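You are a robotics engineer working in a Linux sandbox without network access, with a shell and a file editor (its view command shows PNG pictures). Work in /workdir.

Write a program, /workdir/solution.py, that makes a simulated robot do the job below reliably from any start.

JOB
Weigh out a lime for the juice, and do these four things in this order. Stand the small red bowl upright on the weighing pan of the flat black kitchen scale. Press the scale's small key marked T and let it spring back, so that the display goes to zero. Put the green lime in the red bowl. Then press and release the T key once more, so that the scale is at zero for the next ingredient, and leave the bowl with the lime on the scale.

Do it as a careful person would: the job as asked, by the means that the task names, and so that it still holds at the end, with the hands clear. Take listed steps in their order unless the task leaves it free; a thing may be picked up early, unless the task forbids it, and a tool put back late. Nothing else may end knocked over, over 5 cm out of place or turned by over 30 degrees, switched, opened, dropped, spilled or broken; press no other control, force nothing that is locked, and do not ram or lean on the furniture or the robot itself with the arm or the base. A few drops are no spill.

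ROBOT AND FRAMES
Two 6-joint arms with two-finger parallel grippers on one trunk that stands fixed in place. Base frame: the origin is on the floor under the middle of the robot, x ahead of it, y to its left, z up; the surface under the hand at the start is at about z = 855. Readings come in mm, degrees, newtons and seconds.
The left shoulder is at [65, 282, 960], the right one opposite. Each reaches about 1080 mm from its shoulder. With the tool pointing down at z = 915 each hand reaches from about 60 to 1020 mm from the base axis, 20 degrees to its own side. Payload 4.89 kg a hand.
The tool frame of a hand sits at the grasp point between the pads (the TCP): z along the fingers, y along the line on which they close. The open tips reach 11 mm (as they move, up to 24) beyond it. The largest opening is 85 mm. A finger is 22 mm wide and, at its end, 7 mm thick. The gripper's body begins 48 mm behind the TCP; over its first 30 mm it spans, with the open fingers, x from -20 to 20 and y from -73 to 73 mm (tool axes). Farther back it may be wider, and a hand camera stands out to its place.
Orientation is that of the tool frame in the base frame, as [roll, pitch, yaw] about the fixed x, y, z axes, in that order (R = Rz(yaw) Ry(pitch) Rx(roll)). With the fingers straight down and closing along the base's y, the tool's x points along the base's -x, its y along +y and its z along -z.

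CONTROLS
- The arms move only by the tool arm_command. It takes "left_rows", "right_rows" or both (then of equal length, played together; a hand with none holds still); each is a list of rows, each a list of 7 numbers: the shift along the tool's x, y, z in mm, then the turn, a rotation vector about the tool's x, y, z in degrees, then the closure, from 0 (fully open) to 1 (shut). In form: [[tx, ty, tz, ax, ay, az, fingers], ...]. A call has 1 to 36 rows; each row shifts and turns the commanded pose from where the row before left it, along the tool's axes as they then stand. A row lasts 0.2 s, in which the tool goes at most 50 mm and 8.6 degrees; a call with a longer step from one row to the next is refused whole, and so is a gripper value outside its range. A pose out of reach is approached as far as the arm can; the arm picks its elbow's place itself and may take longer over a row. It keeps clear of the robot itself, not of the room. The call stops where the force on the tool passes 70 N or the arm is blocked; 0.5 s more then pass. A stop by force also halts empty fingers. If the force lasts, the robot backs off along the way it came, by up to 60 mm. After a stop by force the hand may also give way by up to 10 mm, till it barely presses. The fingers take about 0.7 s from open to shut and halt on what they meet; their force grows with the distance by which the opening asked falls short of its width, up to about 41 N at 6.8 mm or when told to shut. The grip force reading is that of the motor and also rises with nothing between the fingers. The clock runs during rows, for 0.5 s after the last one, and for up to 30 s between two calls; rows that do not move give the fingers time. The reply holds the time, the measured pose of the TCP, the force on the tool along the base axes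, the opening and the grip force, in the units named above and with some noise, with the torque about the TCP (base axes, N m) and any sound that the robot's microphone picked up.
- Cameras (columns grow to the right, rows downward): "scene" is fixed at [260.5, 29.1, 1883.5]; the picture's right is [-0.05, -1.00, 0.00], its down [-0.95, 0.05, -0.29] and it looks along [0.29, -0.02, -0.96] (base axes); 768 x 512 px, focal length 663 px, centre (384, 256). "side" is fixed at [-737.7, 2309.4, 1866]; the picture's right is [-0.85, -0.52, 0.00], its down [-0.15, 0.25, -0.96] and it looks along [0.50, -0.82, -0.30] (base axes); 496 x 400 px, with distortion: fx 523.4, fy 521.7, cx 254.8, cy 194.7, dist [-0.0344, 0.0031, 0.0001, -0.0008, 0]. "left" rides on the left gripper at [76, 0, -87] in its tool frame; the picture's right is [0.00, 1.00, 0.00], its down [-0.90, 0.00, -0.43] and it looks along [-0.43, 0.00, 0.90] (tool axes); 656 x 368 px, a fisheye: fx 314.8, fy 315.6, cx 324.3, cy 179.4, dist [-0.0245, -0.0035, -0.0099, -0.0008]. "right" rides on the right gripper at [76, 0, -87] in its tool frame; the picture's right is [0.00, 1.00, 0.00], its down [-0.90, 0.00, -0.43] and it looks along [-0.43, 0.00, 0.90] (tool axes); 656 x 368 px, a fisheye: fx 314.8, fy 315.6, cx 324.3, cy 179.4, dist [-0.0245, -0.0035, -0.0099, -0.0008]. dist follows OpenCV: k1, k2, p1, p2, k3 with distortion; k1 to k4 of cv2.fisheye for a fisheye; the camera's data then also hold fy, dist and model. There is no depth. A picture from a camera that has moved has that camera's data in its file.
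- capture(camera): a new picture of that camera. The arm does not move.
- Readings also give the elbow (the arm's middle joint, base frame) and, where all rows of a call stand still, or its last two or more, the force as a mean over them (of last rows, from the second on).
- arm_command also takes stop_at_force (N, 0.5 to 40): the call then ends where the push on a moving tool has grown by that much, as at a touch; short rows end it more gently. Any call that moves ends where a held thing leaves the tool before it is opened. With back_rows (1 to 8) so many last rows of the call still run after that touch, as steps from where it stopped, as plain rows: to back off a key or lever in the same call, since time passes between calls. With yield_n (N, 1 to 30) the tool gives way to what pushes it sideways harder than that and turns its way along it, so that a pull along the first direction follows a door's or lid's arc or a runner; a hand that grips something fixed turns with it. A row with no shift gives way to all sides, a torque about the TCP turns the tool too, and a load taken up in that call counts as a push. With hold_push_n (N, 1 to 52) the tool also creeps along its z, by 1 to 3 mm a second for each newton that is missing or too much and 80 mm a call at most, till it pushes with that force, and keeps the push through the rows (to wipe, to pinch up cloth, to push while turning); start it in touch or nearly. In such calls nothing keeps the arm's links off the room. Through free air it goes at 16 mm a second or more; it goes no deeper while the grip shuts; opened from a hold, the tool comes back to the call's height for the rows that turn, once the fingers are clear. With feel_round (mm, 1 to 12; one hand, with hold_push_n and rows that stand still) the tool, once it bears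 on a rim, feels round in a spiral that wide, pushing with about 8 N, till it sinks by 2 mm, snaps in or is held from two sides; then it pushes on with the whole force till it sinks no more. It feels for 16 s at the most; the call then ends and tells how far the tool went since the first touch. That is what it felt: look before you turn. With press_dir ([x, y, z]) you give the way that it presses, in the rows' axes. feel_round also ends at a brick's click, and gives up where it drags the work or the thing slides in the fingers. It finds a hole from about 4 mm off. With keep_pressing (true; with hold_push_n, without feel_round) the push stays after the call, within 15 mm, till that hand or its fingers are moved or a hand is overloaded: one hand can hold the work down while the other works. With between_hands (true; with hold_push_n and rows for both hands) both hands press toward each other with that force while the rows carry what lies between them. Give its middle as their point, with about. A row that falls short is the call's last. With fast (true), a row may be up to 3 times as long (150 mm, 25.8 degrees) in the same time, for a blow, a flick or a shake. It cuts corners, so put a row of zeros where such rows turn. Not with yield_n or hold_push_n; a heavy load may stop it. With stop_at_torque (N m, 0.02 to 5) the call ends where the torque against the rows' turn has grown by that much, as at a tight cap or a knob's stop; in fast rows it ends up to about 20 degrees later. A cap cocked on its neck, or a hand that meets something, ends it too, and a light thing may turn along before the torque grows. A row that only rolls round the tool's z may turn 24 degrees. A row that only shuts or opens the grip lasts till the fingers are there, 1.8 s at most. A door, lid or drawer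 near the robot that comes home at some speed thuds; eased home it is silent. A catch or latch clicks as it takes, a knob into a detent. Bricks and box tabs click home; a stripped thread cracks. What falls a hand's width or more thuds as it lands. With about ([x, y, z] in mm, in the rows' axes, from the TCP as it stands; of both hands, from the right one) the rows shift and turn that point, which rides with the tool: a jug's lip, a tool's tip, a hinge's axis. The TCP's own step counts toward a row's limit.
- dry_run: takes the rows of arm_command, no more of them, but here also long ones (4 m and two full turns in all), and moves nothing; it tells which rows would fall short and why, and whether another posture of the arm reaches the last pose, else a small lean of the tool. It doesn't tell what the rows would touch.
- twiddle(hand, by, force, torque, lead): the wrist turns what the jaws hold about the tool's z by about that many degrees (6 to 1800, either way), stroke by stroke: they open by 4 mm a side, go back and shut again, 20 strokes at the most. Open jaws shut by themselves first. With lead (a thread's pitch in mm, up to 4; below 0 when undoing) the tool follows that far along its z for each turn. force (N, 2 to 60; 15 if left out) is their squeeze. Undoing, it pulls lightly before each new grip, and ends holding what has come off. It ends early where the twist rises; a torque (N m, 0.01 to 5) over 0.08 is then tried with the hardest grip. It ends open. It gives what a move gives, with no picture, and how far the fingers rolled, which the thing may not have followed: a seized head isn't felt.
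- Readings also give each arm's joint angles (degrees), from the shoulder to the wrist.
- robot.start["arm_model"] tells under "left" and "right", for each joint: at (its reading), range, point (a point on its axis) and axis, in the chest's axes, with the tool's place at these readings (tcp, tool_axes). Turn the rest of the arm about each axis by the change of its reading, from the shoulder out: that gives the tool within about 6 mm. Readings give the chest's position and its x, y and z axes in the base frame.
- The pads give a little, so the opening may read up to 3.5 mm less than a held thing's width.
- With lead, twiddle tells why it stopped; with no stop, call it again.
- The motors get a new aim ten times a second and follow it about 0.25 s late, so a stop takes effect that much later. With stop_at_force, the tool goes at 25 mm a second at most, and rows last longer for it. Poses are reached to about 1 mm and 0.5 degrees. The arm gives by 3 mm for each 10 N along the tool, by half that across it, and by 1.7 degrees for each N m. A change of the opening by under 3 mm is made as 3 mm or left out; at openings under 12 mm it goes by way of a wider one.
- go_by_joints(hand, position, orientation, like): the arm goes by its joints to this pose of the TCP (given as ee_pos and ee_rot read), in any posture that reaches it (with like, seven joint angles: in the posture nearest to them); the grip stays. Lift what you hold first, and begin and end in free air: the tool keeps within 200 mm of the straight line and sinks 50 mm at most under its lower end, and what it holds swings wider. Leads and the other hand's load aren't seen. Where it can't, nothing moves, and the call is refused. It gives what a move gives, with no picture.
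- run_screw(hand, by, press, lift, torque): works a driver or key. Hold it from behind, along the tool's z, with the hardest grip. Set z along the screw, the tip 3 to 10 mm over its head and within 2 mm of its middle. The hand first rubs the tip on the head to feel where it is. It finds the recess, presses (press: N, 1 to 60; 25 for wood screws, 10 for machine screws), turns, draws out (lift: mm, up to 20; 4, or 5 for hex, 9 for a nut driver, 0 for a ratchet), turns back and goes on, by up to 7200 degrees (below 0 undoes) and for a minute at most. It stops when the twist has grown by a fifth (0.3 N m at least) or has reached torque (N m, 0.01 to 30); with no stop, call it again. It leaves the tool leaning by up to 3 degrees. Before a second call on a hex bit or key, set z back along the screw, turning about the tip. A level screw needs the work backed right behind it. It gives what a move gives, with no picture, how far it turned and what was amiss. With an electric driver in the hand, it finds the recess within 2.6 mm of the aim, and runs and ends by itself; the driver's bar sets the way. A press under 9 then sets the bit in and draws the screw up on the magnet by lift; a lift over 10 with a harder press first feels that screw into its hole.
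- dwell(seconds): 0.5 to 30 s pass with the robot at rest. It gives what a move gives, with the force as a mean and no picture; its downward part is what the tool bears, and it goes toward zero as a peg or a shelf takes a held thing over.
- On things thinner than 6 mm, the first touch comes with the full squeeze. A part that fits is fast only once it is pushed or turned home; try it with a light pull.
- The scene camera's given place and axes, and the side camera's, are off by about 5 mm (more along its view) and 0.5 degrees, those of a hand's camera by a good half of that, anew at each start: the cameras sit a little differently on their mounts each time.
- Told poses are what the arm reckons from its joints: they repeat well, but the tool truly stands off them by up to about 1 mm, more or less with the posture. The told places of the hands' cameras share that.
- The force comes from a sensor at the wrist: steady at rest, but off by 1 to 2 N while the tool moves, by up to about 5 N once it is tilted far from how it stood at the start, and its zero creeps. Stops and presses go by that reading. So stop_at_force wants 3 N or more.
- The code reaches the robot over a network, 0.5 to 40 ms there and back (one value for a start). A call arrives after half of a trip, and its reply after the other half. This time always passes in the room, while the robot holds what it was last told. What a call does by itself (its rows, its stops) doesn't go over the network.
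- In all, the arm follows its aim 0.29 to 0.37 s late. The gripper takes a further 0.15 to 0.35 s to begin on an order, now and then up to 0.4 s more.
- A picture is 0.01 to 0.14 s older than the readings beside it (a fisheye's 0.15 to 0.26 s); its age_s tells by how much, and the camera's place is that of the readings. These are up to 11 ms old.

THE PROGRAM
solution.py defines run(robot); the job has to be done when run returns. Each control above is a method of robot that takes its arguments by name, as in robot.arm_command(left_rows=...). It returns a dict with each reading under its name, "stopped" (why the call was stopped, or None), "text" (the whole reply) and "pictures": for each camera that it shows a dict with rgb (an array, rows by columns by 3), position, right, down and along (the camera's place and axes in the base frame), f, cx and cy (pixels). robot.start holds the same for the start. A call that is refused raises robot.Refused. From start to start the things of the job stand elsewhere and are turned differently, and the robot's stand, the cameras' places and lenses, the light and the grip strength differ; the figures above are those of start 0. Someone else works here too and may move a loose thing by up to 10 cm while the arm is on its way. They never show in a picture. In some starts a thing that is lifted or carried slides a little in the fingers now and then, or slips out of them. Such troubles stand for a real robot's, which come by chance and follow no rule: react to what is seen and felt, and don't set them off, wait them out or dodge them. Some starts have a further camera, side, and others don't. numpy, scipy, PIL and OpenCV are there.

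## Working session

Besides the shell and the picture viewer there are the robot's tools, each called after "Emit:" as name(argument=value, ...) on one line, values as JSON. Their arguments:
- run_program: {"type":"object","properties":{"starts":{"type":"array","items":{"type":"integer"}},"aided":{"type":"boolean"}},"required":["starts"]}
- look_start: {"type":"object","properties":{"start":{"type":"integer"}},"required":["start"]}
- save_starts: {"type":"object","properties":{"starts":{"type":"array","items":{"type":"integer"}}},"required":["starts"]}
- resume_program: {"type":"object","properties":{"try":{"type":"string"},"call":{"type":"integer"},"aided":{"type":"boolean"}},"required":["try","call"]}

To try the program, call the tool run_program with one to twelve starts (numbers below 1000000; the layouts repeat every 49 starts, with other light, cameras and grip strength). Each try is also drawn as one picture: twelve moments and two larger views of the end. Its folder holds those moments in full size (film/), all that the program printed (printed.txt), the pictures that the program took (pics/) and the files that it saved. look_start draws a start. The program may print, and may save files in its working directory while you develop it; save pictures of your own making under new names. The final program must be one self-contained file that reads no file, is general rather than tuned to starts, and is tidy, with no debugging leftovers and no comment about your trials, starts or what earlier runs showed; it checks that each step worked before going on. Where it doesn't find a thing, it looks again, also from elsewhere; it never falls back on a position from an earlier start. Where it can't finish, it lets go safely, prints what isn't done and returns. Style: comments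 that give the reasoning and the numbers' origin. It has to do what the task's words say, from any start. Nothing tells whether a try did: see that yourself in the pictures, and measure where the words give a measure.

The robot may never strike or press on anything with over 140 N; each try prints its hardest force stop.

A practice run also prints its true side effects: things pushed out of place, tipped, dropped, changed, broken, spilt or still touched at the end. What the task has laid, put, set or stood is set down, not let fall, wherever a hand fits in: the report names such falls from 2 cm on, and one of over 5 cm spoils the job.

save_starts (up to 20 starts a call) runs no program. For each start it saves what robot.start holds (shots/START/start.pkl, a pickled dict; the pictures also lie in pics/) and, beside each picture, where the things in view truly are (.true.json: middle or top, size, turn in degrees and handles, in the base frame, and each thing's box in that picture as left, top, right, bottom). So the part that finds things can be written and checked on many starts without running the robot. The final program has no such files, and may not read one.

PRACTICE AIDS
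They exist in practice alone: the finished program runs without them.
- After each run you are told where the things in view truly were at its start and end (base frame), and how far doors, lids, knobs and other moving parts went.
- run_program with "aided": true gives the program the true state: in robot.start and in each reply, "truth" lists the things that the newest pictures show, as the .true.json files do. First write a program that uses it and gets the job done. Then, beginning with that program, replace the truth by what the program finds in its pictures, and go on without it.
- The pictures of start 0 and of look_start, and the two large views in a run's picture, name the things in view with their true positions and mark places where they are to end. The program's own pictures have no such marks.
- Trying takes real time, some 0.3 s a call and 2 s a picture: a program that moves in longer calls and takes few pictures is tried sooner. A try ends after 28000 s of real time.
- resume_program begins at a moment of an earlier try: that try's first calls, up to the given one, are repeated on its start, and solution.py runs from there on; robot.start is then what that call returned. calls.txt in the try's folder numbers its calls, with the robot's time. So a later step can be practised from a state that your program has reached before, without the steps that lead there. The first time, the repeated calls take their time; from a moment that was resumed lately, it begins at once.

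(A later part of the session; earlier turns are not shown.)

```bash
cd /workdir && cat src/c_see.py src/c_kitchen.py src/x_debug.py
```

```text
# ---------------------------------------------------------------------------
# Pictures
# ---------------------------------------------------------------------------

def ramp(value, low, high):
    return np.clip((value - low) / (high - low), 0, 1)


class View:
    """One picture of a hand's camera, as maps that tell how well each pixel fits a colour."""

    def __init__(self, picture, hand, screens=()):
        self.hand, self.screens = hand, list(screens)
        self.lens = {key: picture[key] for key in ("f", "fy", "cx", "cy", "dist")}
        self.told = camera_pose(picture)
        rgb = cv2.GaussianBlur(picture["rgb"].astype(np.float32), (0, 0), 0.7)
        height, width = rgb.shape[:2]

        # Of no use are the corners outside the fisheye's circle, the gripper's housing
        # at the lower border, and the fingers.
        rows, columns = np.mgrid[:height, :width]
        blind = (np.hypot(columns - picture["cx"], rows - picture["cy"]) > 0.48 * width) | (rows > 0.93 * height)
        balls = finger_balls(np.clip(hand.width, 0, 85))
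        centres = apply(hand.pose, balls[:, :3])
        sizes = picture["f"] * (1.3 * balls[:, 3] + 2) / np.linalg.norm(centres - self.eye, axis=1)
        fingers = np.zeros((height, width), np.uint8)
        for pixel, size in zip(self.project(centres), sizes):
            cv2.circle(fingers, tuple(int(value) for value in pixel), int(size), 1, -1)
        blind |= cv2.morphologyEx(fingers, cv2.MORPH_CLOSE, np.ones((13, 13), np.uint8)) > 0

        # Ratios of the channels don't change with the light's strength; the greys give its cast.
        log = np.log(cv2.GaussianBlur(rgb, (0, 0), 0.7) + 4)
        red, blue, bright = log[..., 0] - log[..., 1], log[..., 2] - log[..., 1], log.max(-1)
        grey = ~blind & (np.hypot(red, blue) < 0.3)
        if grey.sum() > 2000:
            red, blue = red - np.median(red[grey]), blue - np.median(blue[grey])
        # The scale and the blender's trim are about half as bright as the counter.
        bright = (bright - np.percentile(bright[~blind], 65)) / 0.6
        self.maps = dict(
            zip("rgb", cv2.split(rgb)), open=(~blind).astype(np.float32), bright=bright, dark=-bright,
            red=ramp(red + np.minimum(blue, 0), 0.25, 1.0),
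            green=ramp(-blue, 0.15, 0.5) * ramp(-red, -0.25, -0.1),
            orange=ramp(-blue, 0.25, 0.5) * ramp(red, 0.1, 0.28) * ramp(-blue - red, -0.4, -0.15),
            teal=ramp(-red, 0.1, 0.35) * ramp(blue, -0.25, -0.12),
            lilac=ramp(red + blue, 0.0, 0.12) * ramp(-np.hypot(red, blue), -0.35, -0.25) * ramp(bright, -1.5, -0.5))
        if hand.width > 80:
            hand.camera_offsets.append(camera_offset(self))

    @property
    def pose(self):
        return self.told @ self.hand.camera_fix

    @property
    def eye(self):
        return self.pose[:3, 3]

    def project(self, points):
        x, y, z = np.moveaxis((points - self.eye) @ self.pose[:3, :3], -1, 0)
        across = np.hypot(x, y) + 1e-9
        # The lens polynomial turns back on itself far outside the picture.
        angle = np.minimum(np.arctan2(across, z), 1.3)
        bent = angle * np.polyval([*self.lens["dist"][::-1], 1], angle ** 2) / across
        return np.stack([self.lens["cx"] + self.lens["f"] * x * bent, self.lens["cy"] + self.lens["fy"] * y * bent], -1)

    def sample(self, points, *names):
        """The values of some maps where the points appear; 0 outside the picture."""
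        pixels = np.moveaxis(self.project(points)[..., ::-1], -1, 0)
        return [ndimage.map_coordinates(self.maps[name], pixels, order=1) for name in names]

    def outline(self, corners, count):
        """Points spread along the outline of a convex body, and the outward direction across the sight."""
        rays = corners - self.eye
        ahead = unit(rays.mean(0))
        right = unit(np.cross(ahead, self.pose[:3, 1] + 0.01 * self.pose[:3, 2]))
        flat = rays @ np.stack([right, np.cross(ahead, right)], -1) / np.maximum(rays @ ahead, 1.0)[:, None]
        hull = cv2.convexHull((1e3 * flat).astype(np.float32), returnPoints=False)[:, 0]
        hull = np.append(hull, hull[0])
        length = np.concatenate([[0], np.cumsum(np.linalg.norm(np.diff(flat[hull], axis=0), axis=1))])
        ticks = (np.arange(count) + 0.5) * length[-1] / count
        points = np.stack([np.interp(ticks, length, column) for column in corners[hull].T], -1)
        along = np.diff(corners[hull], axis=0)[np.searchsorted(length, ticks) - 1]
        normals = unit(np.cross(along, points - self.eye))
        return points, normals * np.sign(((points - corners.mean(0)) * normals).sum(-1, keepdims=True))

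    def hidden(self, points, solids):
        """Which points lie behind one of the solids, a held thing or the other arm."""
        rays = points[..., None, :] + np.linspace(0.03, 0.9, 30)[:, None] * (self.eye - points)[..., None, :]
        return np.any([(solid.distance(rays) < 2).any(-1) for solid in [*solids, *self.screens]]
                      + [np.zeros(points.shape[:-1], bool)], 0)


def camera_offset(view):
    """How far the camera sits off its told place, from where the edges of the wide open fingers show."""
    # A pad is 22 x 7.5 x 37.5 mm; its light back plate begins 1.3 mm behind its face.
    corners = np.array([(11, 1.3, 0), (11, 1.3, -37.5), (11, 7.5, -37.5), (11, 7.5, 0), (11, 0, 0),
                        (-11, 0, 0), (-11, 0, -37.5)]) + [0, view.hand.width / 2, tip_reach(view.hand.width)]
    line = np.linspace(corners[:-1], corners[1:], 14)[2:-2].reshape(-1, 3)
    points = apply(view.hand.pose, np.vstack([line, line * [1, -1, 1]]))
    light = np.log(view.maps["r"] + view.maps["g"] + view.maps["b"] + 30)
    view.maps["steep"] = np.sqrt(ndimage.gaussian_gradient_magnitude(light, 0.8))
    best = np.zeros(3)
    for step in (1.0, 0.25):
        offsets = best + step * grid(range(-7, 8), range(-7, 8), range(-14, 15, 2))
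        shifts = (offsets - view.hand.camera_fix[:3, 3]) @ view.pose[:3, :3].T
        fit = view.sample(points - shifts[:, None], "steep")[0].mean(1)
        best = offsets[np.argmax(fit - 0.002 * ((offsets / CAMERA_PLAY[:3]) ** 2).sum(1))]
    return best


def counter_edge(views, headings, distances):
    """The frame of the counter's front edge: x points inward, the origin is the point nearest to the robot.

    The edge is rounded and catches the light; 12 mm farther in, the flat top begins and is darker.
    """
    points = grid(range(-900, 901, 30), distances, (0,))[:, [1, 0, 2]].reshape(-1, len(distances), 3)
    gap = round(5 / (distances[1] - distances[0]))
    frames, scores, lines = flat_pose(0, 0, headings, COUNTER_Z), [], []
    for frame in frames:
        total, count, spots = 0, 10, apply(frame, points)
        for view in views:
            usable, bright = view.sample(spots, "open", "bright")
            usable = ((np.minimum(usable[:, :-2 * gap], usable[:, 2 * gap:]) > 0.9)
                      & (np.linalg.norm(spots[:, gap:-gap] - view.eye, axis=-1) < 750))
            total = total + (np.clip(bright[:, :-2 * gap] - bright[:, 2 * gap:], -0.25, 0.25) * usable).sum(0)
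            count = count + usable.sum(0)
        # The cupboard's front has such lines too, but behind each of them another one soon follows.
        fall = total / count
        following = ndimage.maximum_filter1d(np.abs(np.append(fall[2 * gap:], np.zeros(2 * gap))), 7 * gap,
                                             origin=-(7 * gap // 2))
        scores.append((fall - 0.7 * following) * np.sqrt(count))
        lines.append((np.diff(fall) ** 2 * count[1:]).sum())
    # All those lines run the same way, which a chance streak doesn't.
    scores = np.array(scores) * (np.abs(headings - headings[np.argmax(lines)]) < 4)[:, None]
    heading, distance = np.unravel_index(np.argmax(scores), scores.shape)
    return frames[heading] @ flat_pose(distances[gap + distance] - 12, 0, 0)


# ---------------------------------------------------------------------------
# What the things look like
# ---------------------------------------------------------------------------

def lathe(*rings, count=48):
    """Corners of a round body with the given (radius, height) rings."""
    angle = np.linspace(0, 2 * np.pi, count, endpoint=False)
    return np.vstack([np.column_stack([radius * np.cos(angle), radius * np.sin(angle), np.full(count, height)])
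                      for radius, height in rings])


def slab(half_x, half_y, rounding, *heights):
    corner = lathe(*((rounding, height) for height in heights), count=24)
    return np.vstack([corner + middle for middle in grid((-1, 1), (-1, 1), (0,)) * [half_x - rounding, half_y - rounding, 0]])


# A convex part: its corners, its colour, how many points of its outline are used, and the
# greatest upward share of their outward direction (higher up, the part meets other parts).
Part = collections.namedtuple("Part", "corners colour count rising", defaults=(1.1,))
# A thing: its parts; points inside the first one's colour; half its width; the contrast, and the
# number of outline points in sight, that no chance pattern reaches; the turns that look different.
Looks = collections.namedtuple("Looks", "parts core radius sure enough turns", defaults=((0,),))

# All sizes were measured in pictures of the things; they count from the middle of the foot.
# The scale's x points away from its display, the blender's away from its dial.
SCALE_TOP, LIME_RADIUS = 18.0, 21.0
PAN, DISPLAY, KEY = np.array([(19.5, 0, SCALE_TOP), (-84.5, 0, SCALE_TOP + 0.3), (-84.5, -55, 21.0)])
LOOKS = {
    "blender": Looks([Part(lathe((71, 150), (71, 170)), "dark", 40, 0.0),
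                      Part(lathe((82, 0), (82, 15)), "dark", 56, -0.1),
                      Part(lathe((35, -78))[:, ::-1] + [0, 0, 75], "dark", 20)],
                     lathe((64, 160), count=12), 86, 0.52, 25, range(-180, 180, 10)),
    "holder": Looks([Part(lathe((37, 0), (37, 170)), "orange", 48, 0.25)],
                    lathe((24, 15), (24, 85), (24, 155), count=6), 60, 0.62, 18),
    "juicer": Looks([Part(lathe((98, 15), (103, 170), (90, 240)), "lilac", 56, 0.25)],
                    lathe((70, 60), (70, 190), count=8), 103, 0.32, 22),
    "scale": Looks([Part(slab(107, 83, 16, 11, SCALE_TOP - 1), "dark", 40),
                    Part(slab(12, 30, 0.5, 0) + DISPLAY, "bright", 28)],
                   lathe((68, SCALE_TOP), count=16), 85, 0.6, 35, range(-180, 180, 6)),
    "brush": Looks([Part(np.vstack([slab(14, 19, 8, 3, 50), slab(8, 16, 4, 115)]), "teal", 36, 0.25)],
                   lathe((12, 15), (12, 55), (12, 100), count=6), 22, 0.54, 14),
    "bowl": Looks([Part(lathe((23, 0), (33.5, 6.5), (41, 14), (46.5, 23), (50, 30.7)), "red", 48)],
                  lathe((30, 22), count=8), 50, 0.33, 14),
    "lime": Looks([Part(lathe(*((19.7 * math.sin(a), LIME_RADIUS - 20.5 * math.cos(a))
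                                for a in np.linspace(0.2, 2.94, 9))), "green", 28)],
                  lathe((13, LIME_RADIUS), count=8), 20, 0.43, 12),
}


def thing_solids(name, pose):
    """The room that a thing takes up: a little more than its outline."""
    foot = pose[:3, 3]
    if name == "scale":
        return [Box(pose, [-109, -85, 0], [111, 85, 19]).weighted(2.0)]
    if name == "bowl":
        return [Dish(pose).weighted(2.5)]
    if name == "lime":
        return [Balls([foot + LIME_RADIUS * UP], [LIME_RADIUS]).weighted(1.5)]
    if name == "holder":
        # The spoons fan out above the tube, and topple at a light touch.
        return [Post(foot, 37, 0, 210), Post(foot, 60, 205, 315)]
    if name == "brush":
        return [Post(foot, 22, 0, 120)]
    if name == "blender":
        # Foot, body, jar, dial and handle.
        return [Post(foot, 86, 0, 80), Post(foot, 81, 0, 120), Post(foot, 75, 0, 410),
                Post(apply(pose, [-90, 0, 0]), 27, 45, 105), Post(apply(pose, [16, -98, 0]), 25, 200, 370)]
    return [Post(foot, 108, 0, 430), Post(foot, 122, 50, 170)]


def edges(name, pose, view, screens):
    """For each part: its colour, and the points of its outline that nothing hides, with their directions."""
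    for part in LOOKS[name].parts:
        corners = apply(pose, part.corners)
        sight = corners.mean(0) - view.eye
        # A part on a thing's side is seen only from that side.
        side = (corners.mean(0) - pose[:3, 3]) * [1, 1, 0] * (np.ptp(corners[:, 2]) > 1)
        if (np.linalg.norm(corners - view.eye, axis=1).min() > 30 and sight @ view.pose[:3, 2] > 0
                and side @ unit(sight) < 1 - 0.3 * np.linalg.norm(side)):
            points, normals = view.outline(corners, part.count)
            keep = (normals[:, 2] < part.rising) & ~view.hidden(points, screens)
            yield part.colour, points[keep], normals[keep]


def contrast(name, pose, view, screens, shifts, spread):
    """For each shift of the pose: the summed contrast of the outline's points (up to 1 each), and how many are in sight."""
    total, seen = np.zeros(len(shifts)), np.zeros(len(shifts))
    for colour, points, normals in edges(name, pose, view, screens):
        pairs = points + shifts[:, None] + spread * np.array([-1, 1])[:, None, None, None] * normals
        (inner, outer), usable = view.sample(pairs, colour, "open")
        usable = usable.min(0) > 0.9
        total += (np.clip(inner - outer, -1, 1) * usable).sum(-1)
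        seen += usable.sum(-1)
    return total, seen


def measure(name, pose, view, screens, reach):
    """Outline points with their directions, and how far out (within `reach`) the picture's edge lies from each."""
    found = [np.empty((0, 7))]
    for colour, points, normals in edges(name, pose, view, screens):
        if len(points):
            step = 0.5 * np.linalg.norm(points - view.eye, axis=1).mean() / view.lens["f"]
            ticks = step * np.arange(-int(reach / step) - 8, int(reach / step) + 9)
            usable, values, *rgb = view.sample(points[:, None] + ticks[:, None] * normals[:, None],
                                               "open", colour, "r", "g", "b")
            # The colour's fall across 2 pixels on either side tells which edge it is...
            fall = ndimage.correlate1d(values, np.array([1, 1, 1, 1, 0, -1, -1, -1, -1]) / 4)
            fall *= ndimage.minimum_filter1d(usable, 9, mode="constant") > 0.9
            near = np.abs(np.arange(len(ticks)) - np.argmax(fall, 1)[:, None]) <= 4
            # ...and the steepest change in the picture itself tells where it is, however blurred.
            change = np.linalg.norm(ndimage.gaussian_filter1d(rgb, 1.5, order=1), axis=0)
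            peak = 1 + np.argmax((change * near * (fall > 0))[:, 1:-1], 1)
            before, top, after = np.take_along_axis(change, peak[:, None] + [-1, 0, 1], 1).T
            good = (fall.max(1) > 0.3) & (top >= np.maximum(before, after))
            offset = ticks[peak] + step * (after - before) / (2 * (2 * top - before - after) + 1e-6)
            found.append(np.column_stack([points, normals, offset])[good])
< truncated lines 256-287 >
...easure(name, pose, view, screens, reach), [3, 6])
        rays = unit(points + offsets * normals - view.eye)
        self.hand, self.told, self.points = view.hand, view.told, apply(np.linalg.inv(pose), points)
        self.planes = unit(normals - rays * (normals * rays).sum(-1, keepdims=True)) @ view.pose[:3, :3]
        # An edge is good to about a pixel, the arm's pose and a thing's sizes to about a millimetre.
        self.noise = np.hypot(np.linalg.norm(points - view.eye, axis=1) / view.lens["f"], 1.0)

    def misfit(self, pose):
        """The points' distances from their planes, and their slopes by the thing's place and the camera's."""
        camera = self.told @ self.hand.camera_fix
        seen, normals = apply(np.linalg.inv(camera) @ pose, self.points), self.planes @ camera[:3, :3].T
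        swing = np.cross(self.points @ pose[:3, :3].T, normals)[:, 2:]
        slopes = np.hstack([normals[:, :2], swing, -self.planes, np.cross(self.planes, seen)])
        return (seen * self.planes).sum(-1) / self.noise, slopes / self.noise[:, None]


class Stay:
    """A thing for as long as it stands in one place, and the sightings of it there."""

    def __init__(self, pose, can_turn):
        self.pose, self.can_turn, self.sightings, self.doubts = pose, can_turn, [], 0


def adjust(stays, hands=()):
    """Moves the things, and the given hands' cameras on their mounts, till all sightings agree."""
    first = 3 * len(stays)
    # The fingers, 110 mm before the camera, show its offset to about a millimetre.
    by_fingers = np.hstack([np.eye(3), np.cross([0, 25, 110], np.eye(3))])
    for softness in (8.0, 4.0, 2.0, 1.5, 1.5):
        # A thing is only kept from leaping along a direction that the views leave open.
        normal = np.diag(np.append([(0.002, 0.002, 30.0 if stay.can_turn else 1e9) for stay in stays],
                                   np.zeros(6 * len(hands))))
        pull = np.zeros(len(normal))

        def add(columns, errors, slopes, weights):
            normal[np.ix_(columns, columns)] += slopes.T @ (weights[:, None] * slopes)
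            pull[columns] += slopes.T @ (weights * errors)

        camera_columns = {hand: [*first + 6 * k + np.arange(6)] for k, hand in enumerate(hands)}
        for hand, columns in camera_columns.items():
            fix = np.append(hand.camera_fix[:3, 3], Rotation.from_matrix(hand.camera_fix[:3, :3]).as_rotvec())
            add(columns, fix, np.eye(6), CAMERA_PLAY ** -2)
            add(columns, by_fingers @ fix - np.median(hand.camera_offsets, 0), by_fingers, np.array([2.0, 4.0, 1.0]))
        for k, stay in enumerate(stays):
            for sighting in stay.sightings:
                columns = [*range(3 * k, 3 * k + 3), *camera_columns.get(sighting.hand, [])]
                errors, slopes = sighting.misfit(stay.pose)
                # Stray edges count little; a sighting's points share their errors, and count as 12 at most.
                add(columns, errors, slopes[:, :len(columns)],
                    12 / max(len(errors), 12) / (1 + (errors / softness) ** 2))
        step = -np.linalg.solve(normal, pull)
        for stay, (x, y, yaw) in zip(stays, step[:first].reshape(-1, 3)):
            stay.pose = shifted(stay.pose, [x, y, 0]) @ flat_pose(0, 0, math.degrees(yaw))
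        for hand, change in zip(hands, step[first:].reshape(-1, 6)):
            hand.camera_fix = hand.camera_fix @ make_pose(Rotation.from_rotvec(change[3:]).as_matrix(), change[:3])


# ---------------------------------------------------------------------------
# What is known of the counter
# ---------------------------------------------------------------------------

# Farther off, the counter is seen at so flat an angle that distances are unsure.
SIGHT_RANGE = 680.0
FAR = 3000.0


class Kitchen:
    """The things on the counter, kept up to date by every picture."""

    def __init__(self, hands, frame):
        self.hands, self.frame = hands, frame
        self.cells = apply(frame, grid(range(10, 440, 10), range(-1000, 1001, 10), (0,)))
        self.orange = np.full(len(self.cells), np.nan)
        self.carrots = []
        self.stays, self.past, self.last_seen = {}, [], {}
        # The stretch of the counter's length on which things have been seen.
        self.ends = [FAR, -FAR]
        # What the newest picture showed, and how often a thing wasn't where it had been.
        self.shown, self.zero, self.changes = set(), None, 0

    @property
    def poses(self):
        return {name: stay.pose for name, stay in self.stays.items()}

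    def local(self, points):
        return apply(np.linalg.inv(self.frame), points)

    def forget(self, name):
        """Ends a thing's stay; its sightings there still tell how the cameras sit."""
        if name in self.stays:
            self.past.append(self.stays.pop(name))

    def expect(self, name, pose):
        self.forget(name)
        self.stays[name], self.last_seen[name] = Stay(pose, len(LOOKS[name].turns) > 1), pose[:3, 3]

    def add(self, view):
        held = [name for hand in self.hands for name in hand.held]
        self.shown = {name for name in LOOKS if name not in held and self.update(name, view)}
        adjust([*self.stays.values(), *self.past], self.hands)
        for name, stay in self.stays.items():
            self.last_seen[name] = stay.pose[:3, 3] = self.grounded(name, stay.pose[None, :3, 3])[0]
            along, radius = self.local(stay.pose[:3, 3])[1], LOOKS[name].radius
            self.ends = [min(self.ends[0], along - radius), max(self.ends[1], along + radius)]
        self.find_carrots(view)
        self.zero = display_is_zero(self.poses["scale"], view, self.screens("scale")) if "scale" in self.shown else None

    def update(self, name, view):
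        """Looks for a thing in a view, first where it was. True if it was seen."""
        looks, stay, missed = LOOKS[name], self.stays.get(name), False
        if stay:
            if np.linalg.norm(stay.pose[:3, 3] - view.eye) > SIGHT_RANGE:
                return False
            pose, fit, seen = self.best_near(name, stay.pose, view, 9)
            if seen >= 4 and fit * (seen + 6) > 0.8 * looks.sure * seen:
                sighting = Sighting(name, pose, view, self.screens(name), 4)
                if len(sighting.points) < 4 or np.percentile(np.abs(sighting.misfit(stay.pose)[0]), 70) < 4:
                    stay.sightings.append(sighting)
                    stay.doubts = 0
                    return seen >= 0.7 * looks.enough
            missed = contrast(name, stay.pose, view, self.screens(name), np.zeros((1, 3)), 3)[1][0] >= 1.3 * looks.enough
        pose, fit, seen = self.locate(name, view)
        if fit > looks.sure and seen >= looks.enough:
            self.changes += name in self.stays
            self.expect(name, pose)
            self.stays[name].sightings.append(Sighting(name, pose, view, self.screens(name), 4))
            adjust([self.stays[name]])
            return True
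        if missed:
            # What is to be gripped is better looked for anew; what is to be avoided is better kept.
            stay.doubts += 1
            if name in ("bowl", "lime") or stay.doubts > len(stay.sightings):
                self.forget(name)
                self.changes += 1
        return False

    def screens(self, name):
        return [solid for other, pose in self.poses.items() if other not in (name, "scale")
                for solid in thing_solids(other, pose)]

    def grounded(self, name, spots):
        """The spots, raised to the height at which the thing's foot would rest there."""
        height, poses = np.full(len(spots), COUNTER_Z), self.poses
        if name in ("bowl", "lime") and "scale" in poses:
            height += SCALE_TOP * np.all(np.abs(apply(np.linalg.inv(poses["scale"]), spots)[:, :2]) < (107, 83), 1)
        if name == "lime" and "bowl" in poses:
            # The bowl's floor is 4 mm thick, and flat as far as the lime rolls.
            inside = np.linalg.norm((spots - poses["bowl"][:3, 3])[:, :2], axis=1) < 40
            height[inside] = poses["bowl"][2, 3] + 4
        return np.column_stack([spots[:, :2], height])

    def best_near(self, name, pose, view, reach, turns=(0,)):
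        """The pose within `reach` and the given turns at which a thing's outline shows best, its contrast and points in sight."""
        ticks = np.linspace(-reach, reach, 13)
        spots = self.grounded(name, pose[:3, 3] + grid(ticks, ticks, (0,)))
        spread = max(reach / 6, 2.0 * np.linalg.norm(pose[:3, 3] - view.eye) / view.lens["f"], 2.0)
        poses, screens = pose @ flat_pose(0, 0, np.array(turns)), self.screens(name)
        totals, seen = np.stack([contrast(name, turned, view, screens, spots - pose[:3, 3], spread) for turned in poses], 1)
        # A few points in sight prove little, however well they fit.
        fits = totals / (seen.max(0) + 6)
        best = np.unravel_index(np.argmax(fits - 0.0005 * np.linalg.norm(spots - pose[:3, 3], axis=1)), fits.shape)
        return make_pose(poses[best[0], :3, :3], spots[best[1]]), fits[best], seen[best]

    def locate(self, name, view):
        """As best_near, but anywhere on the counter, or as far round a known place as things get moved."""
        looks, spots = LOOKS[name], self.grounded(name, self.cells)
        if name in self.stays:
            spots = spots[np.linalg.norm(spots - self.poses[name][:3, 3], axis=1) < 140]
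        for other, pose in self.poses.items():
            if other != name and not {name, other} <= {"scale", "bowl", "lime"}:
                apart = 0.6 * (looks.radius + LOOKS[other].radius)
                spots = spots[np.linalg.norm((spots - pose[:3, 3])[:, :2], axis=1) > apart]
        spots = spots[np.linalg.norm(spots - view.eye, axis=1) < SIGHT_RANGE]
        # Likely places have the thing's colour inside, and less of it all round.
        shares = []
        for points in (looks.core, looks.core * [2.3, 2.3, 1]):
            values, usable = view.sample(spots[:, None] + points, looks.parts[0].colour, "open")
            shares.append((np.clip(values, 0, 1.5) * usable).sum(1) / (usable.sum(1) + 1))
        likely, found = shares[0] - 0.6 * shares[1], []
        # All but the scale are round enough to be found without knowing how they are turned.
        turns, tries = (looks.turns[::2], 3) if name == "scale" else ((0,), 20)
        while len(found) < tries and likely.max(initial=0) > 0.15:
            spot = spots[np.argmax(likely)]
            likely[np.linalg.norm(spots - spot, axis=1) < 45] = 0
            found.append(self.best_near(name, make_pose(self.frame[:3, :3], spot), view, 39, turns))
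        if not found:
            return None, 0.0, 0
        pose = max(found, key=lambda find: find[1] * min(find[2], 30))[0]
        pose = self.best_near(name, pose, view, 21, looks.turns)[0]
        return self.best_near(name, pose, view, 9, (-3, 0, 3) if len(looks.turns) > 1 else (0,))

    def find_carrots(self, view):
        """Boxes round whatever shows orange 16 mm above the counter: that is the height of a carrot's middle."""
        points = self.cells + 16 * UP
        orange, usable = view.sample(points, "orange", "open")
        usable = (usable > 0.9) & (unit(view.eye - points)[:, 2] > 0.5)
        doubtful = usable & ((orange > 0.3) | (self.orange > 0.3))
        screens = [Post(pose[:3, 3], LOOKS[name].radius + 10, 0, 430) for name, pose in self.poses.items()
                   if name in ("blender", "holder", "juicer")]
        usable[doubtful] = ~view.hidden(points[doubtful], screens + self.screens("carrots"))
        # The newest picture counts as much as all the earlier ones.
        self.orange[usable] = np.where(np.isnan(self.orange), orange, (self.orange + orange) / 2)[usable]
        labels, count = ndimage.label((self.orange > 0.45).reshape(43, -1), np.ones((3, 3)))
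        self.carrots = []
        for label in range(1, count + 1):
            cells = self.cells[labels.ravel() == label, :2]
            if len(cells) >= 4:
                middle, size, yaw = cv2.minAreaRect(cells.astype(np.float32))
                half = np.add(size, 10) / 2
                self.carrots.append(Box(flat_pose(*middle, yaw, COUNTER_Z), [*-half, 0], [*half, 34]).weighted(1.5))

    def solids(self, without=(), surveyed=True):
        """All that the arms must keep clear of; the counter comes first."""
        def beyond(depth, height, right=-FAR, left=FAR):
            return Box(self.frame, [depth, right, height], [FAR, left, FAR])

        solids = [Box(self.frame, [0, -FAR, -FAR], [FAR, FAR, 0]).weighted(2.5)]
        if not surveyed:
            return solids + [beyond(10, 0)]
        # The work top lies in a niche, measured here from the counter's edge: its back wall at 445,
        # utensils on that wall from 400, and all round cupboards from 125 with handles from 88.
        # Its side walls may begin 25 mm beyond the outermost things.
        wall = max([445, *(self.local(pose[:3, 3])[0] + LOOKS[name].radius + 6
                           for name, pose in self.poses.items() if name in ("bowl", "lime"))])
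        right, left = self.ends[0] - 25, self.ends[1] + 25
        solids += [beyond(wall, 0).weighted(2.0), beyond(400, 120), beyond(125, 470), beyond(88, 515),
                   beyond(125, 0, left=right), beyond(88, 345, left=right), beyond(88, 0, right=left)]
        return solids + self.carrots + [solid for name, pose in self.poses.items() if name not in without
                                        for solid in thing_solids(name, pose)]


import pickle,builtins,time
DBG={'views':[],'t0':time.process_time()}
def print(*a):
    with open('log.txt','a') as f: builtins.print(*a,file=f)
    if str(a[0])[:5] in('Done:','Stopp','Trace'): builtins.print(*a)
def debug_start(robot): DBG['start']={k:v for k,v in robot.start.items()}; DBG['start']['pictures']={k:robot.start['pictures'][k] for k in('left','right')}
def debug_picture(job,picture,hand):
    p=dict(picture); DBG['views'].append(dict(pic=p,side=hand.side,tool=hand.pose.copy(),width=hand.width,held=dict(hand.held),load=list(hand.load),joints={h.side:h.joints for h in job.hands}))
def debug_frame(job): print('frame',job.kitchen.frame[:2,3].round(),round(job.facing,1))
def debug_state(job,hand):
    k=job.kitchen
    if 'K' not in DBG and 'scale' in k.poses: DBG['K']=k.frame@flat_pose(150,k.local(k.poses['scale'][:3,3])[1],0)
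    K=np.linalg.inv(DBG.get('K',k.frame))
    if DBG['views']: DBG['views'][-1]['poses']={n:p.copy() for n,p in k.poses.items()}; DBG['views'][-1]['fix']=hand.camera_fix.copy()
    print('   see',len(DBG['views'])-1,hand.side[0],' '.join((n[:2].upper() if n in k.shown else n[:2])+'%d,%d'%tuple(apply(K,p[:3,3])[:2].round()) for n,p in sorted(k.poses.items())),'Z',k.zero,'ch',k.changes,'c',len(k.carrots))
def debug_end(job):
    print('cpu',round(time.process_time()-DBG['t0']),dict(job.goes))
    pickle.dump(DBG,open('views2.pkl','wb'))
```

```bash
cd /workdir && sed -n 1,290p src/d_job.py
```

```text
# ---------------------------------------------------------------------------
# The job
# ---------------------------------------------------------------------------

# The robot's own stand: the camera mast, and the plate that carries the arms.
STAND = [Post((-100, 0), 60, -100, 800), Box(np.eye(4), [-200, -550, 0], [170, 550, 800])]
# For each thing to be carried: the opening before and after, the opening asked in the grip, and
# the readings between which it is held (the bowl's wall is 5 mm thick, the lime 39 to 42 mm).
Grip = collections.namedtuple("Grip", "opening asked least most")
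GRIPS = {"bowl": Grip(24.0, 0.0, 1.5, 12.0), "lime": Grip(58.0, 28.0, 31.0, 46.0)}
# The slope in degrees of the bowl's wall near its rim.
WALL_SLOPE = 62.0
# Carried things arrive this far above their place, and feel their way down from there.
HOVER = 15.0


class GiveUp(Exception):
    """The job can't be carried on; the text says why."""


def load_balls(name, pose):
    """Balls that cover a carried thing."""
    if name == "lime":
        return [np.array([[*apply(pose, LIME_RADIUS * UP), LIME_RADIUS]])]
    return [np.column_stack([apply(pose, lathe((radius, height), count=count)), np.full(count, 5.0)])
            for radius, height, count in ((46, 27, 18), (36, 15, 10), (21, 5, 8))]


def rim_pinch(bowl, choice):
    """Tool poses that pinch the bowl's wall, and where the bowl will then sit in the tool frame.

    A choice holds: the place on the rim (degrees), the slope of the pads, the tool's slant
    within their plane, the side that the camera is on (+-1), and how far (mm) the tips go
    past the point of contact, which lies 6 mm under the rim.
    """
    around, slope, slant = np.radians(choice[:, :3].T)[..., None]
    radial = np.hstack([np.cos(around), np.sin(around), 0 * around])
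    tangent = np.cross(UP, radial)
    z = np.cos(slant) * (-np.cos(slope) * radial - np.sin(slope) * UP) + np.sin(slant) * tangent
    y = choice[:, 3:4] * (np.sin(slope) * radial - np.cos(slope) * UP)
    contact = bowl[:3, 3] + 44.6 * radial + 25.5 * UP
    tools = make_pose(np.stack([np.cross(y, z), y, z], -1), contact + (choice[:, 4:5] - tip_reach(4)) * z)
    # Pads flatter than the wall tip the bowl's far side up as they close.
    tipped = turn(tangent, WALL_SLOPE - choice[:, 1])
    gripped = make_pose(tipped, contact + (tipped @ (bowl[:3, 3] - contact)[..., None])[..., 0])
    return tools, np.linalg.inv(tools) @ gripped


def leg_of(way, shape, short_by):
    """The way up to where the tool is still so many mm from its end."""
    places = shape.place(way)[0][:, :3, 3]
    return way[:1 + max(np.flatnonzero(np.linalg.norm(places - places[-1], axis=1) >= short_by), default=0)]


class Job:
    def __init__(self, robot):
        self.robot = robot
        self.hands = [Hand(robot, "left"), Hand(robot, "right")]
        self.kitchen, self.surveyed, self.resting = None, False, set()
        # What was in the bowl at the last press of the key, and whether the scale was seen after the last step.
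        self.tared, self.inspected = None, False
        self.goes = collections.Counter()

    # -- getting about -------------------------------------------------------

    @property
    def outward(self):
        return -self.kitchen.frame[:3, 0]

    @property
    def facing(self):
        return math.degrees(math.atan2(self.kitchen.frame[1, 0], self.kitchen.frame[0, 0]))

    def other(self, hand):
        return self.hands[hand is self.hands[0]]

    def solids(self, hand, without=(), alone=False):
        solids = self.kitchen.solids(without, self.surveyed) + STAND
        return solids if alone else solids + [self.other(hand).as_solid()]

    def plan(self, hand, goal):
        return hand.body().find_way(hand.joints, hand.shape.joints(goal), self.solids(hand), self.outward)

    def follow(self, hand, way):
        self.resting.discard(hand)
        done = len(way) < 2 or hand.follow(way, self.solids(hand))
        if not done: print("  STOPPED", hand.side, hand.stopped)  #DBG
        return done

    def passable(self, hand, gap):
        """Whether a way with this least gap may be taken: it is free, or no tighter than where the hand is now."""
        return gap > min(1.0, hand.body().gap(hand.joints, self.solids(hand)) - 2)

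    def travel(self, hand, goal):
        way, gap = self.plan(hand, goal)
        print(f"  travel {hand.side} gap {gap:.1f} len {way_steps(way).sum():.0f}")  #DBG
        return self.passable(hand, gap) and self.follow(hand, way)

    def approach(self, hand, name, goal_for, stops):
        """Goes to a pose at a thing, looking again at the given distances from it. False if anything has moved."""
        changes = self.kitchen.changes
        for stop in (*stops, 0):
            way, gap = self.plan(hand, goal_for(self.kitchen.poses[name]))
            print(f"  approach {stop} gap {gap:.1f}")  #DBG
            leg = leg_of(way, hand.shape, stop)
            if not (self.passable(hand, gap) and self.follow(hand, leg)):
                self.snap(hand)
                return False
            if stop and len(leg) > 1:
                self.snap(hand)
                if self.kitchen.changes != changes:
                    return False
        return True

    def rest(self, hand):
        """Parks a hand clear of the counter, and of the other arm's way to the things of the job."""
        if hand in self.resting:
            return
        choice = grid(range(-90, 91, 10), (330, 400, 470))
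        poses = flat_pose(*hand.shape.base[:2], choice[:, 0]) @ make_pose(
            tool_rotation(0, 0, 0), np.column_stack([choice[:, 1], np.full((len(choice), 2), (0, 1130))]))
        joints = hand.shape.joints(poses)
        _, centres, _, _ = hand.shape.place(joints)
        ends = [self.kitchen.poses[name][:2, 3] for name in ("scale", "bowl", "lime") if name in self.kitchen.poses]
        ends.append(apply(self.kitchen.frame, [150, 300, 0])[:2])
        lanes = np.concatenate([np.linspace(self.other(hand).shape.base[:2], end, 10) for end in ends])
        apart = np.linalg.norm(centres[:, 6:, None, :2] - lanes, axis=-1).min((1, 2))
        score = (np.minimum(apart, 330) + 10 * np.minimum(hand.body().gap(joints, self.solids(hand)), 60)
                 - 0.1 * np.linalg.norm((joints - hand.joints) * JOINT_LEVERS, axis=1))
        if not self.travel(hand, poses[np.argmax(score)]):
            raise GiveUp(f"the {hand.side} arm can't be moved out of the way")
        self.resting.add(hand)

    # -- looking -------------------------------------------------------------

    def picture(self, hand):
        # The arm lags and the picture is older still, so the hand first comes to rest.
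        hand.read(self.robot.dwell(seconds=0.5))
        screens = [self.other(hand).as_solid()]
        if hand.load:
            balls = np.vstack(hand.load)
            screens.append(Balls(apply(hand.pose, balls[:, :3]), balls[:, 3] + 12))
        picture = self.robot.capture(camera=hand.side)["pictures"][hand.side]
        debug_picture(self, picture, hand)  #DBG
        return View(picture, hand, screens)

    def snap(self, hand):
        self.kitchen.add(self.picture(hand))
        debug_state(self, hand)  #DBG

    def viewpoint(self, hand, target, heading, dip, distance, without=()):
        """The best pose from which the hand's camera sees a point, and its cost."""
        choice = grid(range(-90, 91, 15), range(-10, 61, 10), (0, -45, 45, -90, 90), (0.8, 1, 1.25))
        rots = tool_rotation(self.facing + choice[:, 0], choice[:, 1], choice[:, 2])
        # 6 degrees off the camera's axis, the target is in the middle of what the fingers leave free.
        sight = rots @ hand.mount[:3, :3] @ unit([0, -0.1, 1])
        eyes = target - distance * choice[:, 3:] * sight
        poses = make_pose(rots, eyes - rots @ hand.mount[:3, 3])
        joints = hand.shape.joints(poses)
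        gaps = hand.body().gap(joints, self.solids(hand, alone=True))
        wanted = turn(UP, self.facing + heading) @ turn([0, 1, 0], dip) @ [1, 0, 0]
        cost = (np.degrees(np.arccos(np.clip(sight @ wanted, -1, 1))) + 0.15 * np.abs(choice[:, 2])
                + 40 * np.abs(choice[:, 3] - 1) + 3 * np.maximum(28 - gaps, 0) + 1000 * (gaps < 12)
                + 0.008 * np.linalg.norm((joints - hand.joints) * JOINT_LEVERS, axis=1))
        if self.surveyed:
            marks = target + grid((-35, 35), (-35, 35), (10,))
            rays = marks[:, None] + np.linspace(0.1, 1, 12)[:, None] * (eyes[:, None, None] - marks[:, None])
            hidden = np.any([solid.distance(rays) < 0 for solid in self.kitchen.solids(without)], 0)
            cost += 25 * hidden.any(-1).sum(-1)
        return poses[np.argmin(cost)], cost.min()

    def look(self, target, heading=0, dip=50, distance=300, without=()):
        """Takes a picture of a point with the hand that sees it best; False if neither can."""
        options = [(hand, *self.viewpoint(hand, target, heading, dip, distance, without)) for hand in self.hands]
        for hand, pose, cost in sorted(options, key=lambda option: option[2]):
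            print(f" look {hand.side} cost {cost:.0f}")  #DBG
            if cost > 500:
                break
            if hand.body().gap_at(pose, [self.other(hand).as_solid()]) < 60:
                self.rest(self.other(hand))
            if self.travel(hand, pose):
                self.snap(hand)
                return True
        return False

    def survey(self):
        """Finds the counter, and then the things on it, from outside its edge."""
        views = [View(self.robot.start["pictures"][hand.side], hand) for hand in self.hands]
        for hand in self.hands:
            # Nothing is known yet, but toward the robot there is room; tilted up, the camera sees more.
            back = make_pose(tool_rotation(0, 18, 0), np.minimum(hand.pose[:3, 3], [400, FAR, FAR]))
            way = between(hand.pose, back, 20.0, 4.0)
            usable = int(np.cumprod(hand.shape.place(hand.shape.joints(way))[3] > 20).sum())
            hand.closure = 0.0
            hand.send([hand.pose, *way[:usable]])
            views.append(self.picture(hand))
        frame = counter_edge(views, np.arange(-81, 82, 1.5), np.arange(200, 950, 2.5))
        heading, distance = math.degrees(math.atan2(frame[1, 0], frame[0, 0])), frame[:3, 3] @ frame[:3, 0]
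        frame = counter_edge(views, heading + np.arange(-2, 2.1, 0.2), distance + np.arange(-40, 90, 1.0))
        self.kitchen = Kitchen(self.hands, frame)
        debug_frame(self)  #DBG
        for view in views:
            self.kitchen.add(view)
            debug_state(self, view.hand)  #DBG
        # Small things hide behind tall ones, so the lanes of sight come ever closer together.
        for count, along in enumerate((100, -250, 400, 250, -80, 560, -420, 720, -600)):
            if count >= 3 and len(self.kitchen.stays) == len(LOOKS):
                break
            self.look(apply(frame, [200, along, 30]), dip=38, distance=480)
        self.surveyed = True

    def find(self, name):
        """Looks for a thing from three sides where it last was, then lane by lane along the counter."""
        kitchen = self.kitchen
        last = kitchen.last_seen.get(name, apply(kitchen.frame, [250, 0, 0]))
        lanes = np.arange(kitchen.ends[0], kitchen.ends[1] + 60, 110)
        lanes = lanes[np.argsort(np.abs(lanes - kitchen.local(last)[1]))]
        for target, heading in ([(last, heading) for heading in (0, -30, 30)]
                                + [(apply(kitchen.frame, [260, lane, 0]), heading)
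                                   for heading in (0, -30, 30) for lane in lanes]):
            self.look(target + 20 * UP, heading, dip=42, distance=420, without=("bowl", "lime"))
            if name in kitchen.stays:
                return
        raise GiveUp(f"the {name} can't be found")

    def inspect(self):
        """Looks at the scale from well clear of it; after a poor picture, from another side."""
        heading = (0, 25, -25)[self.goes["poor picture"] % 3]
        wanted = {"scale", "bowl", "lime"} if self.lime_in_bowl() else {"scale", "bowl"}
        seen = self.look(self.kitchen.poses["scale"][:3, 3] + SCALE_TOP * UP, heading, dip=55, distance=300,
                         without=("scale", "bowl", "lime"))
        self.inspected = seen and wanted <= self.kitchen.shown and self.kitchen.zero is not None
        self.goes["poor picture"] += not self.inspected

    # -- carrying ------------------------------------------------------------

    def carrying_cost(self, held, level):
        """Keeps a carried thing level, low, and above the counter, where a slip does little harm."""
        def cost(tools):
            thing = tools @ held
            depth, _, height = np.moveaxis(self.kitchen.local(thing[..., :3, 3]), -1, 0)
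            return (level * (1 - thing[..., 2, 2]) + np.maximum(height - 20, 0) ** 2 / 250
                    + np.maximum(75 - depth, 0) ** 2 / 40)
        return cost

    def carry_way(self, hand, start, name, held, goals, dislike=0.0, alone=False):
        """A way that takes a held thing to the best of the goals (poses of the tool), and its worth."""
        grip, is_bowl = GRIPS[name], name == "bowl"
        body = Body(hand.shape, grip.least + 5, hand.load or load_balls(name, held))
        solids = self.solids(hand, (name, "lime") if self.lime_in_bowl() else (name,), alone)
        joints = hand.shape.joints(goals)
        # At the goal, the fingers must also have room to open.
        gaps = np.minimum(body.gap(joints, solids), Body(hand.shape, min(grip.opening, 50)).gap(joints, solids) + 4)
        score = np.minimum(gaps, 20) - dislike - 0.008 * np.linalg.norm((joints - start) * JOINT_LEVERS, axis=1)
        best = np.argmax(np.where(gaps > 4, score, -math.inf))
        if gaps[best] <= 4:
            return None, -math.inf
        cost = self.carrying_cost(held, 100.0 * is_bowl)
        way, gap = body.find_way(start, joints[best], solids, self.outward, cost)
        worst = cost(hand.shape.place(way)[0]).max()
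        print(f"  carry {name} {hand.side} end {gaps[best]:.1f} gap {gap:.1f} worst {worst:.0f}")  #DBG
        if gap < min(0.0, body.gap(start, solids) - 2):
            return None, -math.inf
        return way, gap - 0.1 * max(worst - 80, 0)

    def open_spots(self, name):
        """Places on the bare counter with room for a thing and for a hand to take it up again."""
        kitchen = self.kitchen
        points = apply(kitchen.frame, grid(range(85, 300, 15), range(-900, 900, 15), (18,)))
        room = np.min([solid.distance(points) for solid in kitchen.solids((name,))[1:]], 0) - LOOKS[name].radius
        away = np.linalg.norm(points - kitchen.last_seen[name], axis=1)
        worth = np.minimum(room, 60) - 0.1 * away - 1000 * (room < 25) - 500 * (away < 80) * (name == "bowl")
        return points[np.argsort(-worth)[:12]] + (HOVER - 18) * UP

    def holds(self, hand, name):
        return GRIPS[name].least < hand.width < GRIPS[name].most

    def carry(self, hand, name, held, way_for):
        """Grips a thing that is between the fingers, takes it along the way that `way_for` plans, and sets it down."""
        kitchen = self.kitchen
        hand.set_opening(GRIPS[name].asked)
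        print("  gripped", name, hand.width)  #DBG
        if not self.holds(hand, name):
            hand.set_opening(GRIPS[name].opening)
            self.snap(hand)
            return
        hand.held = {name: held}
        if name == "bowl" and self.lime_in_bowl():
```

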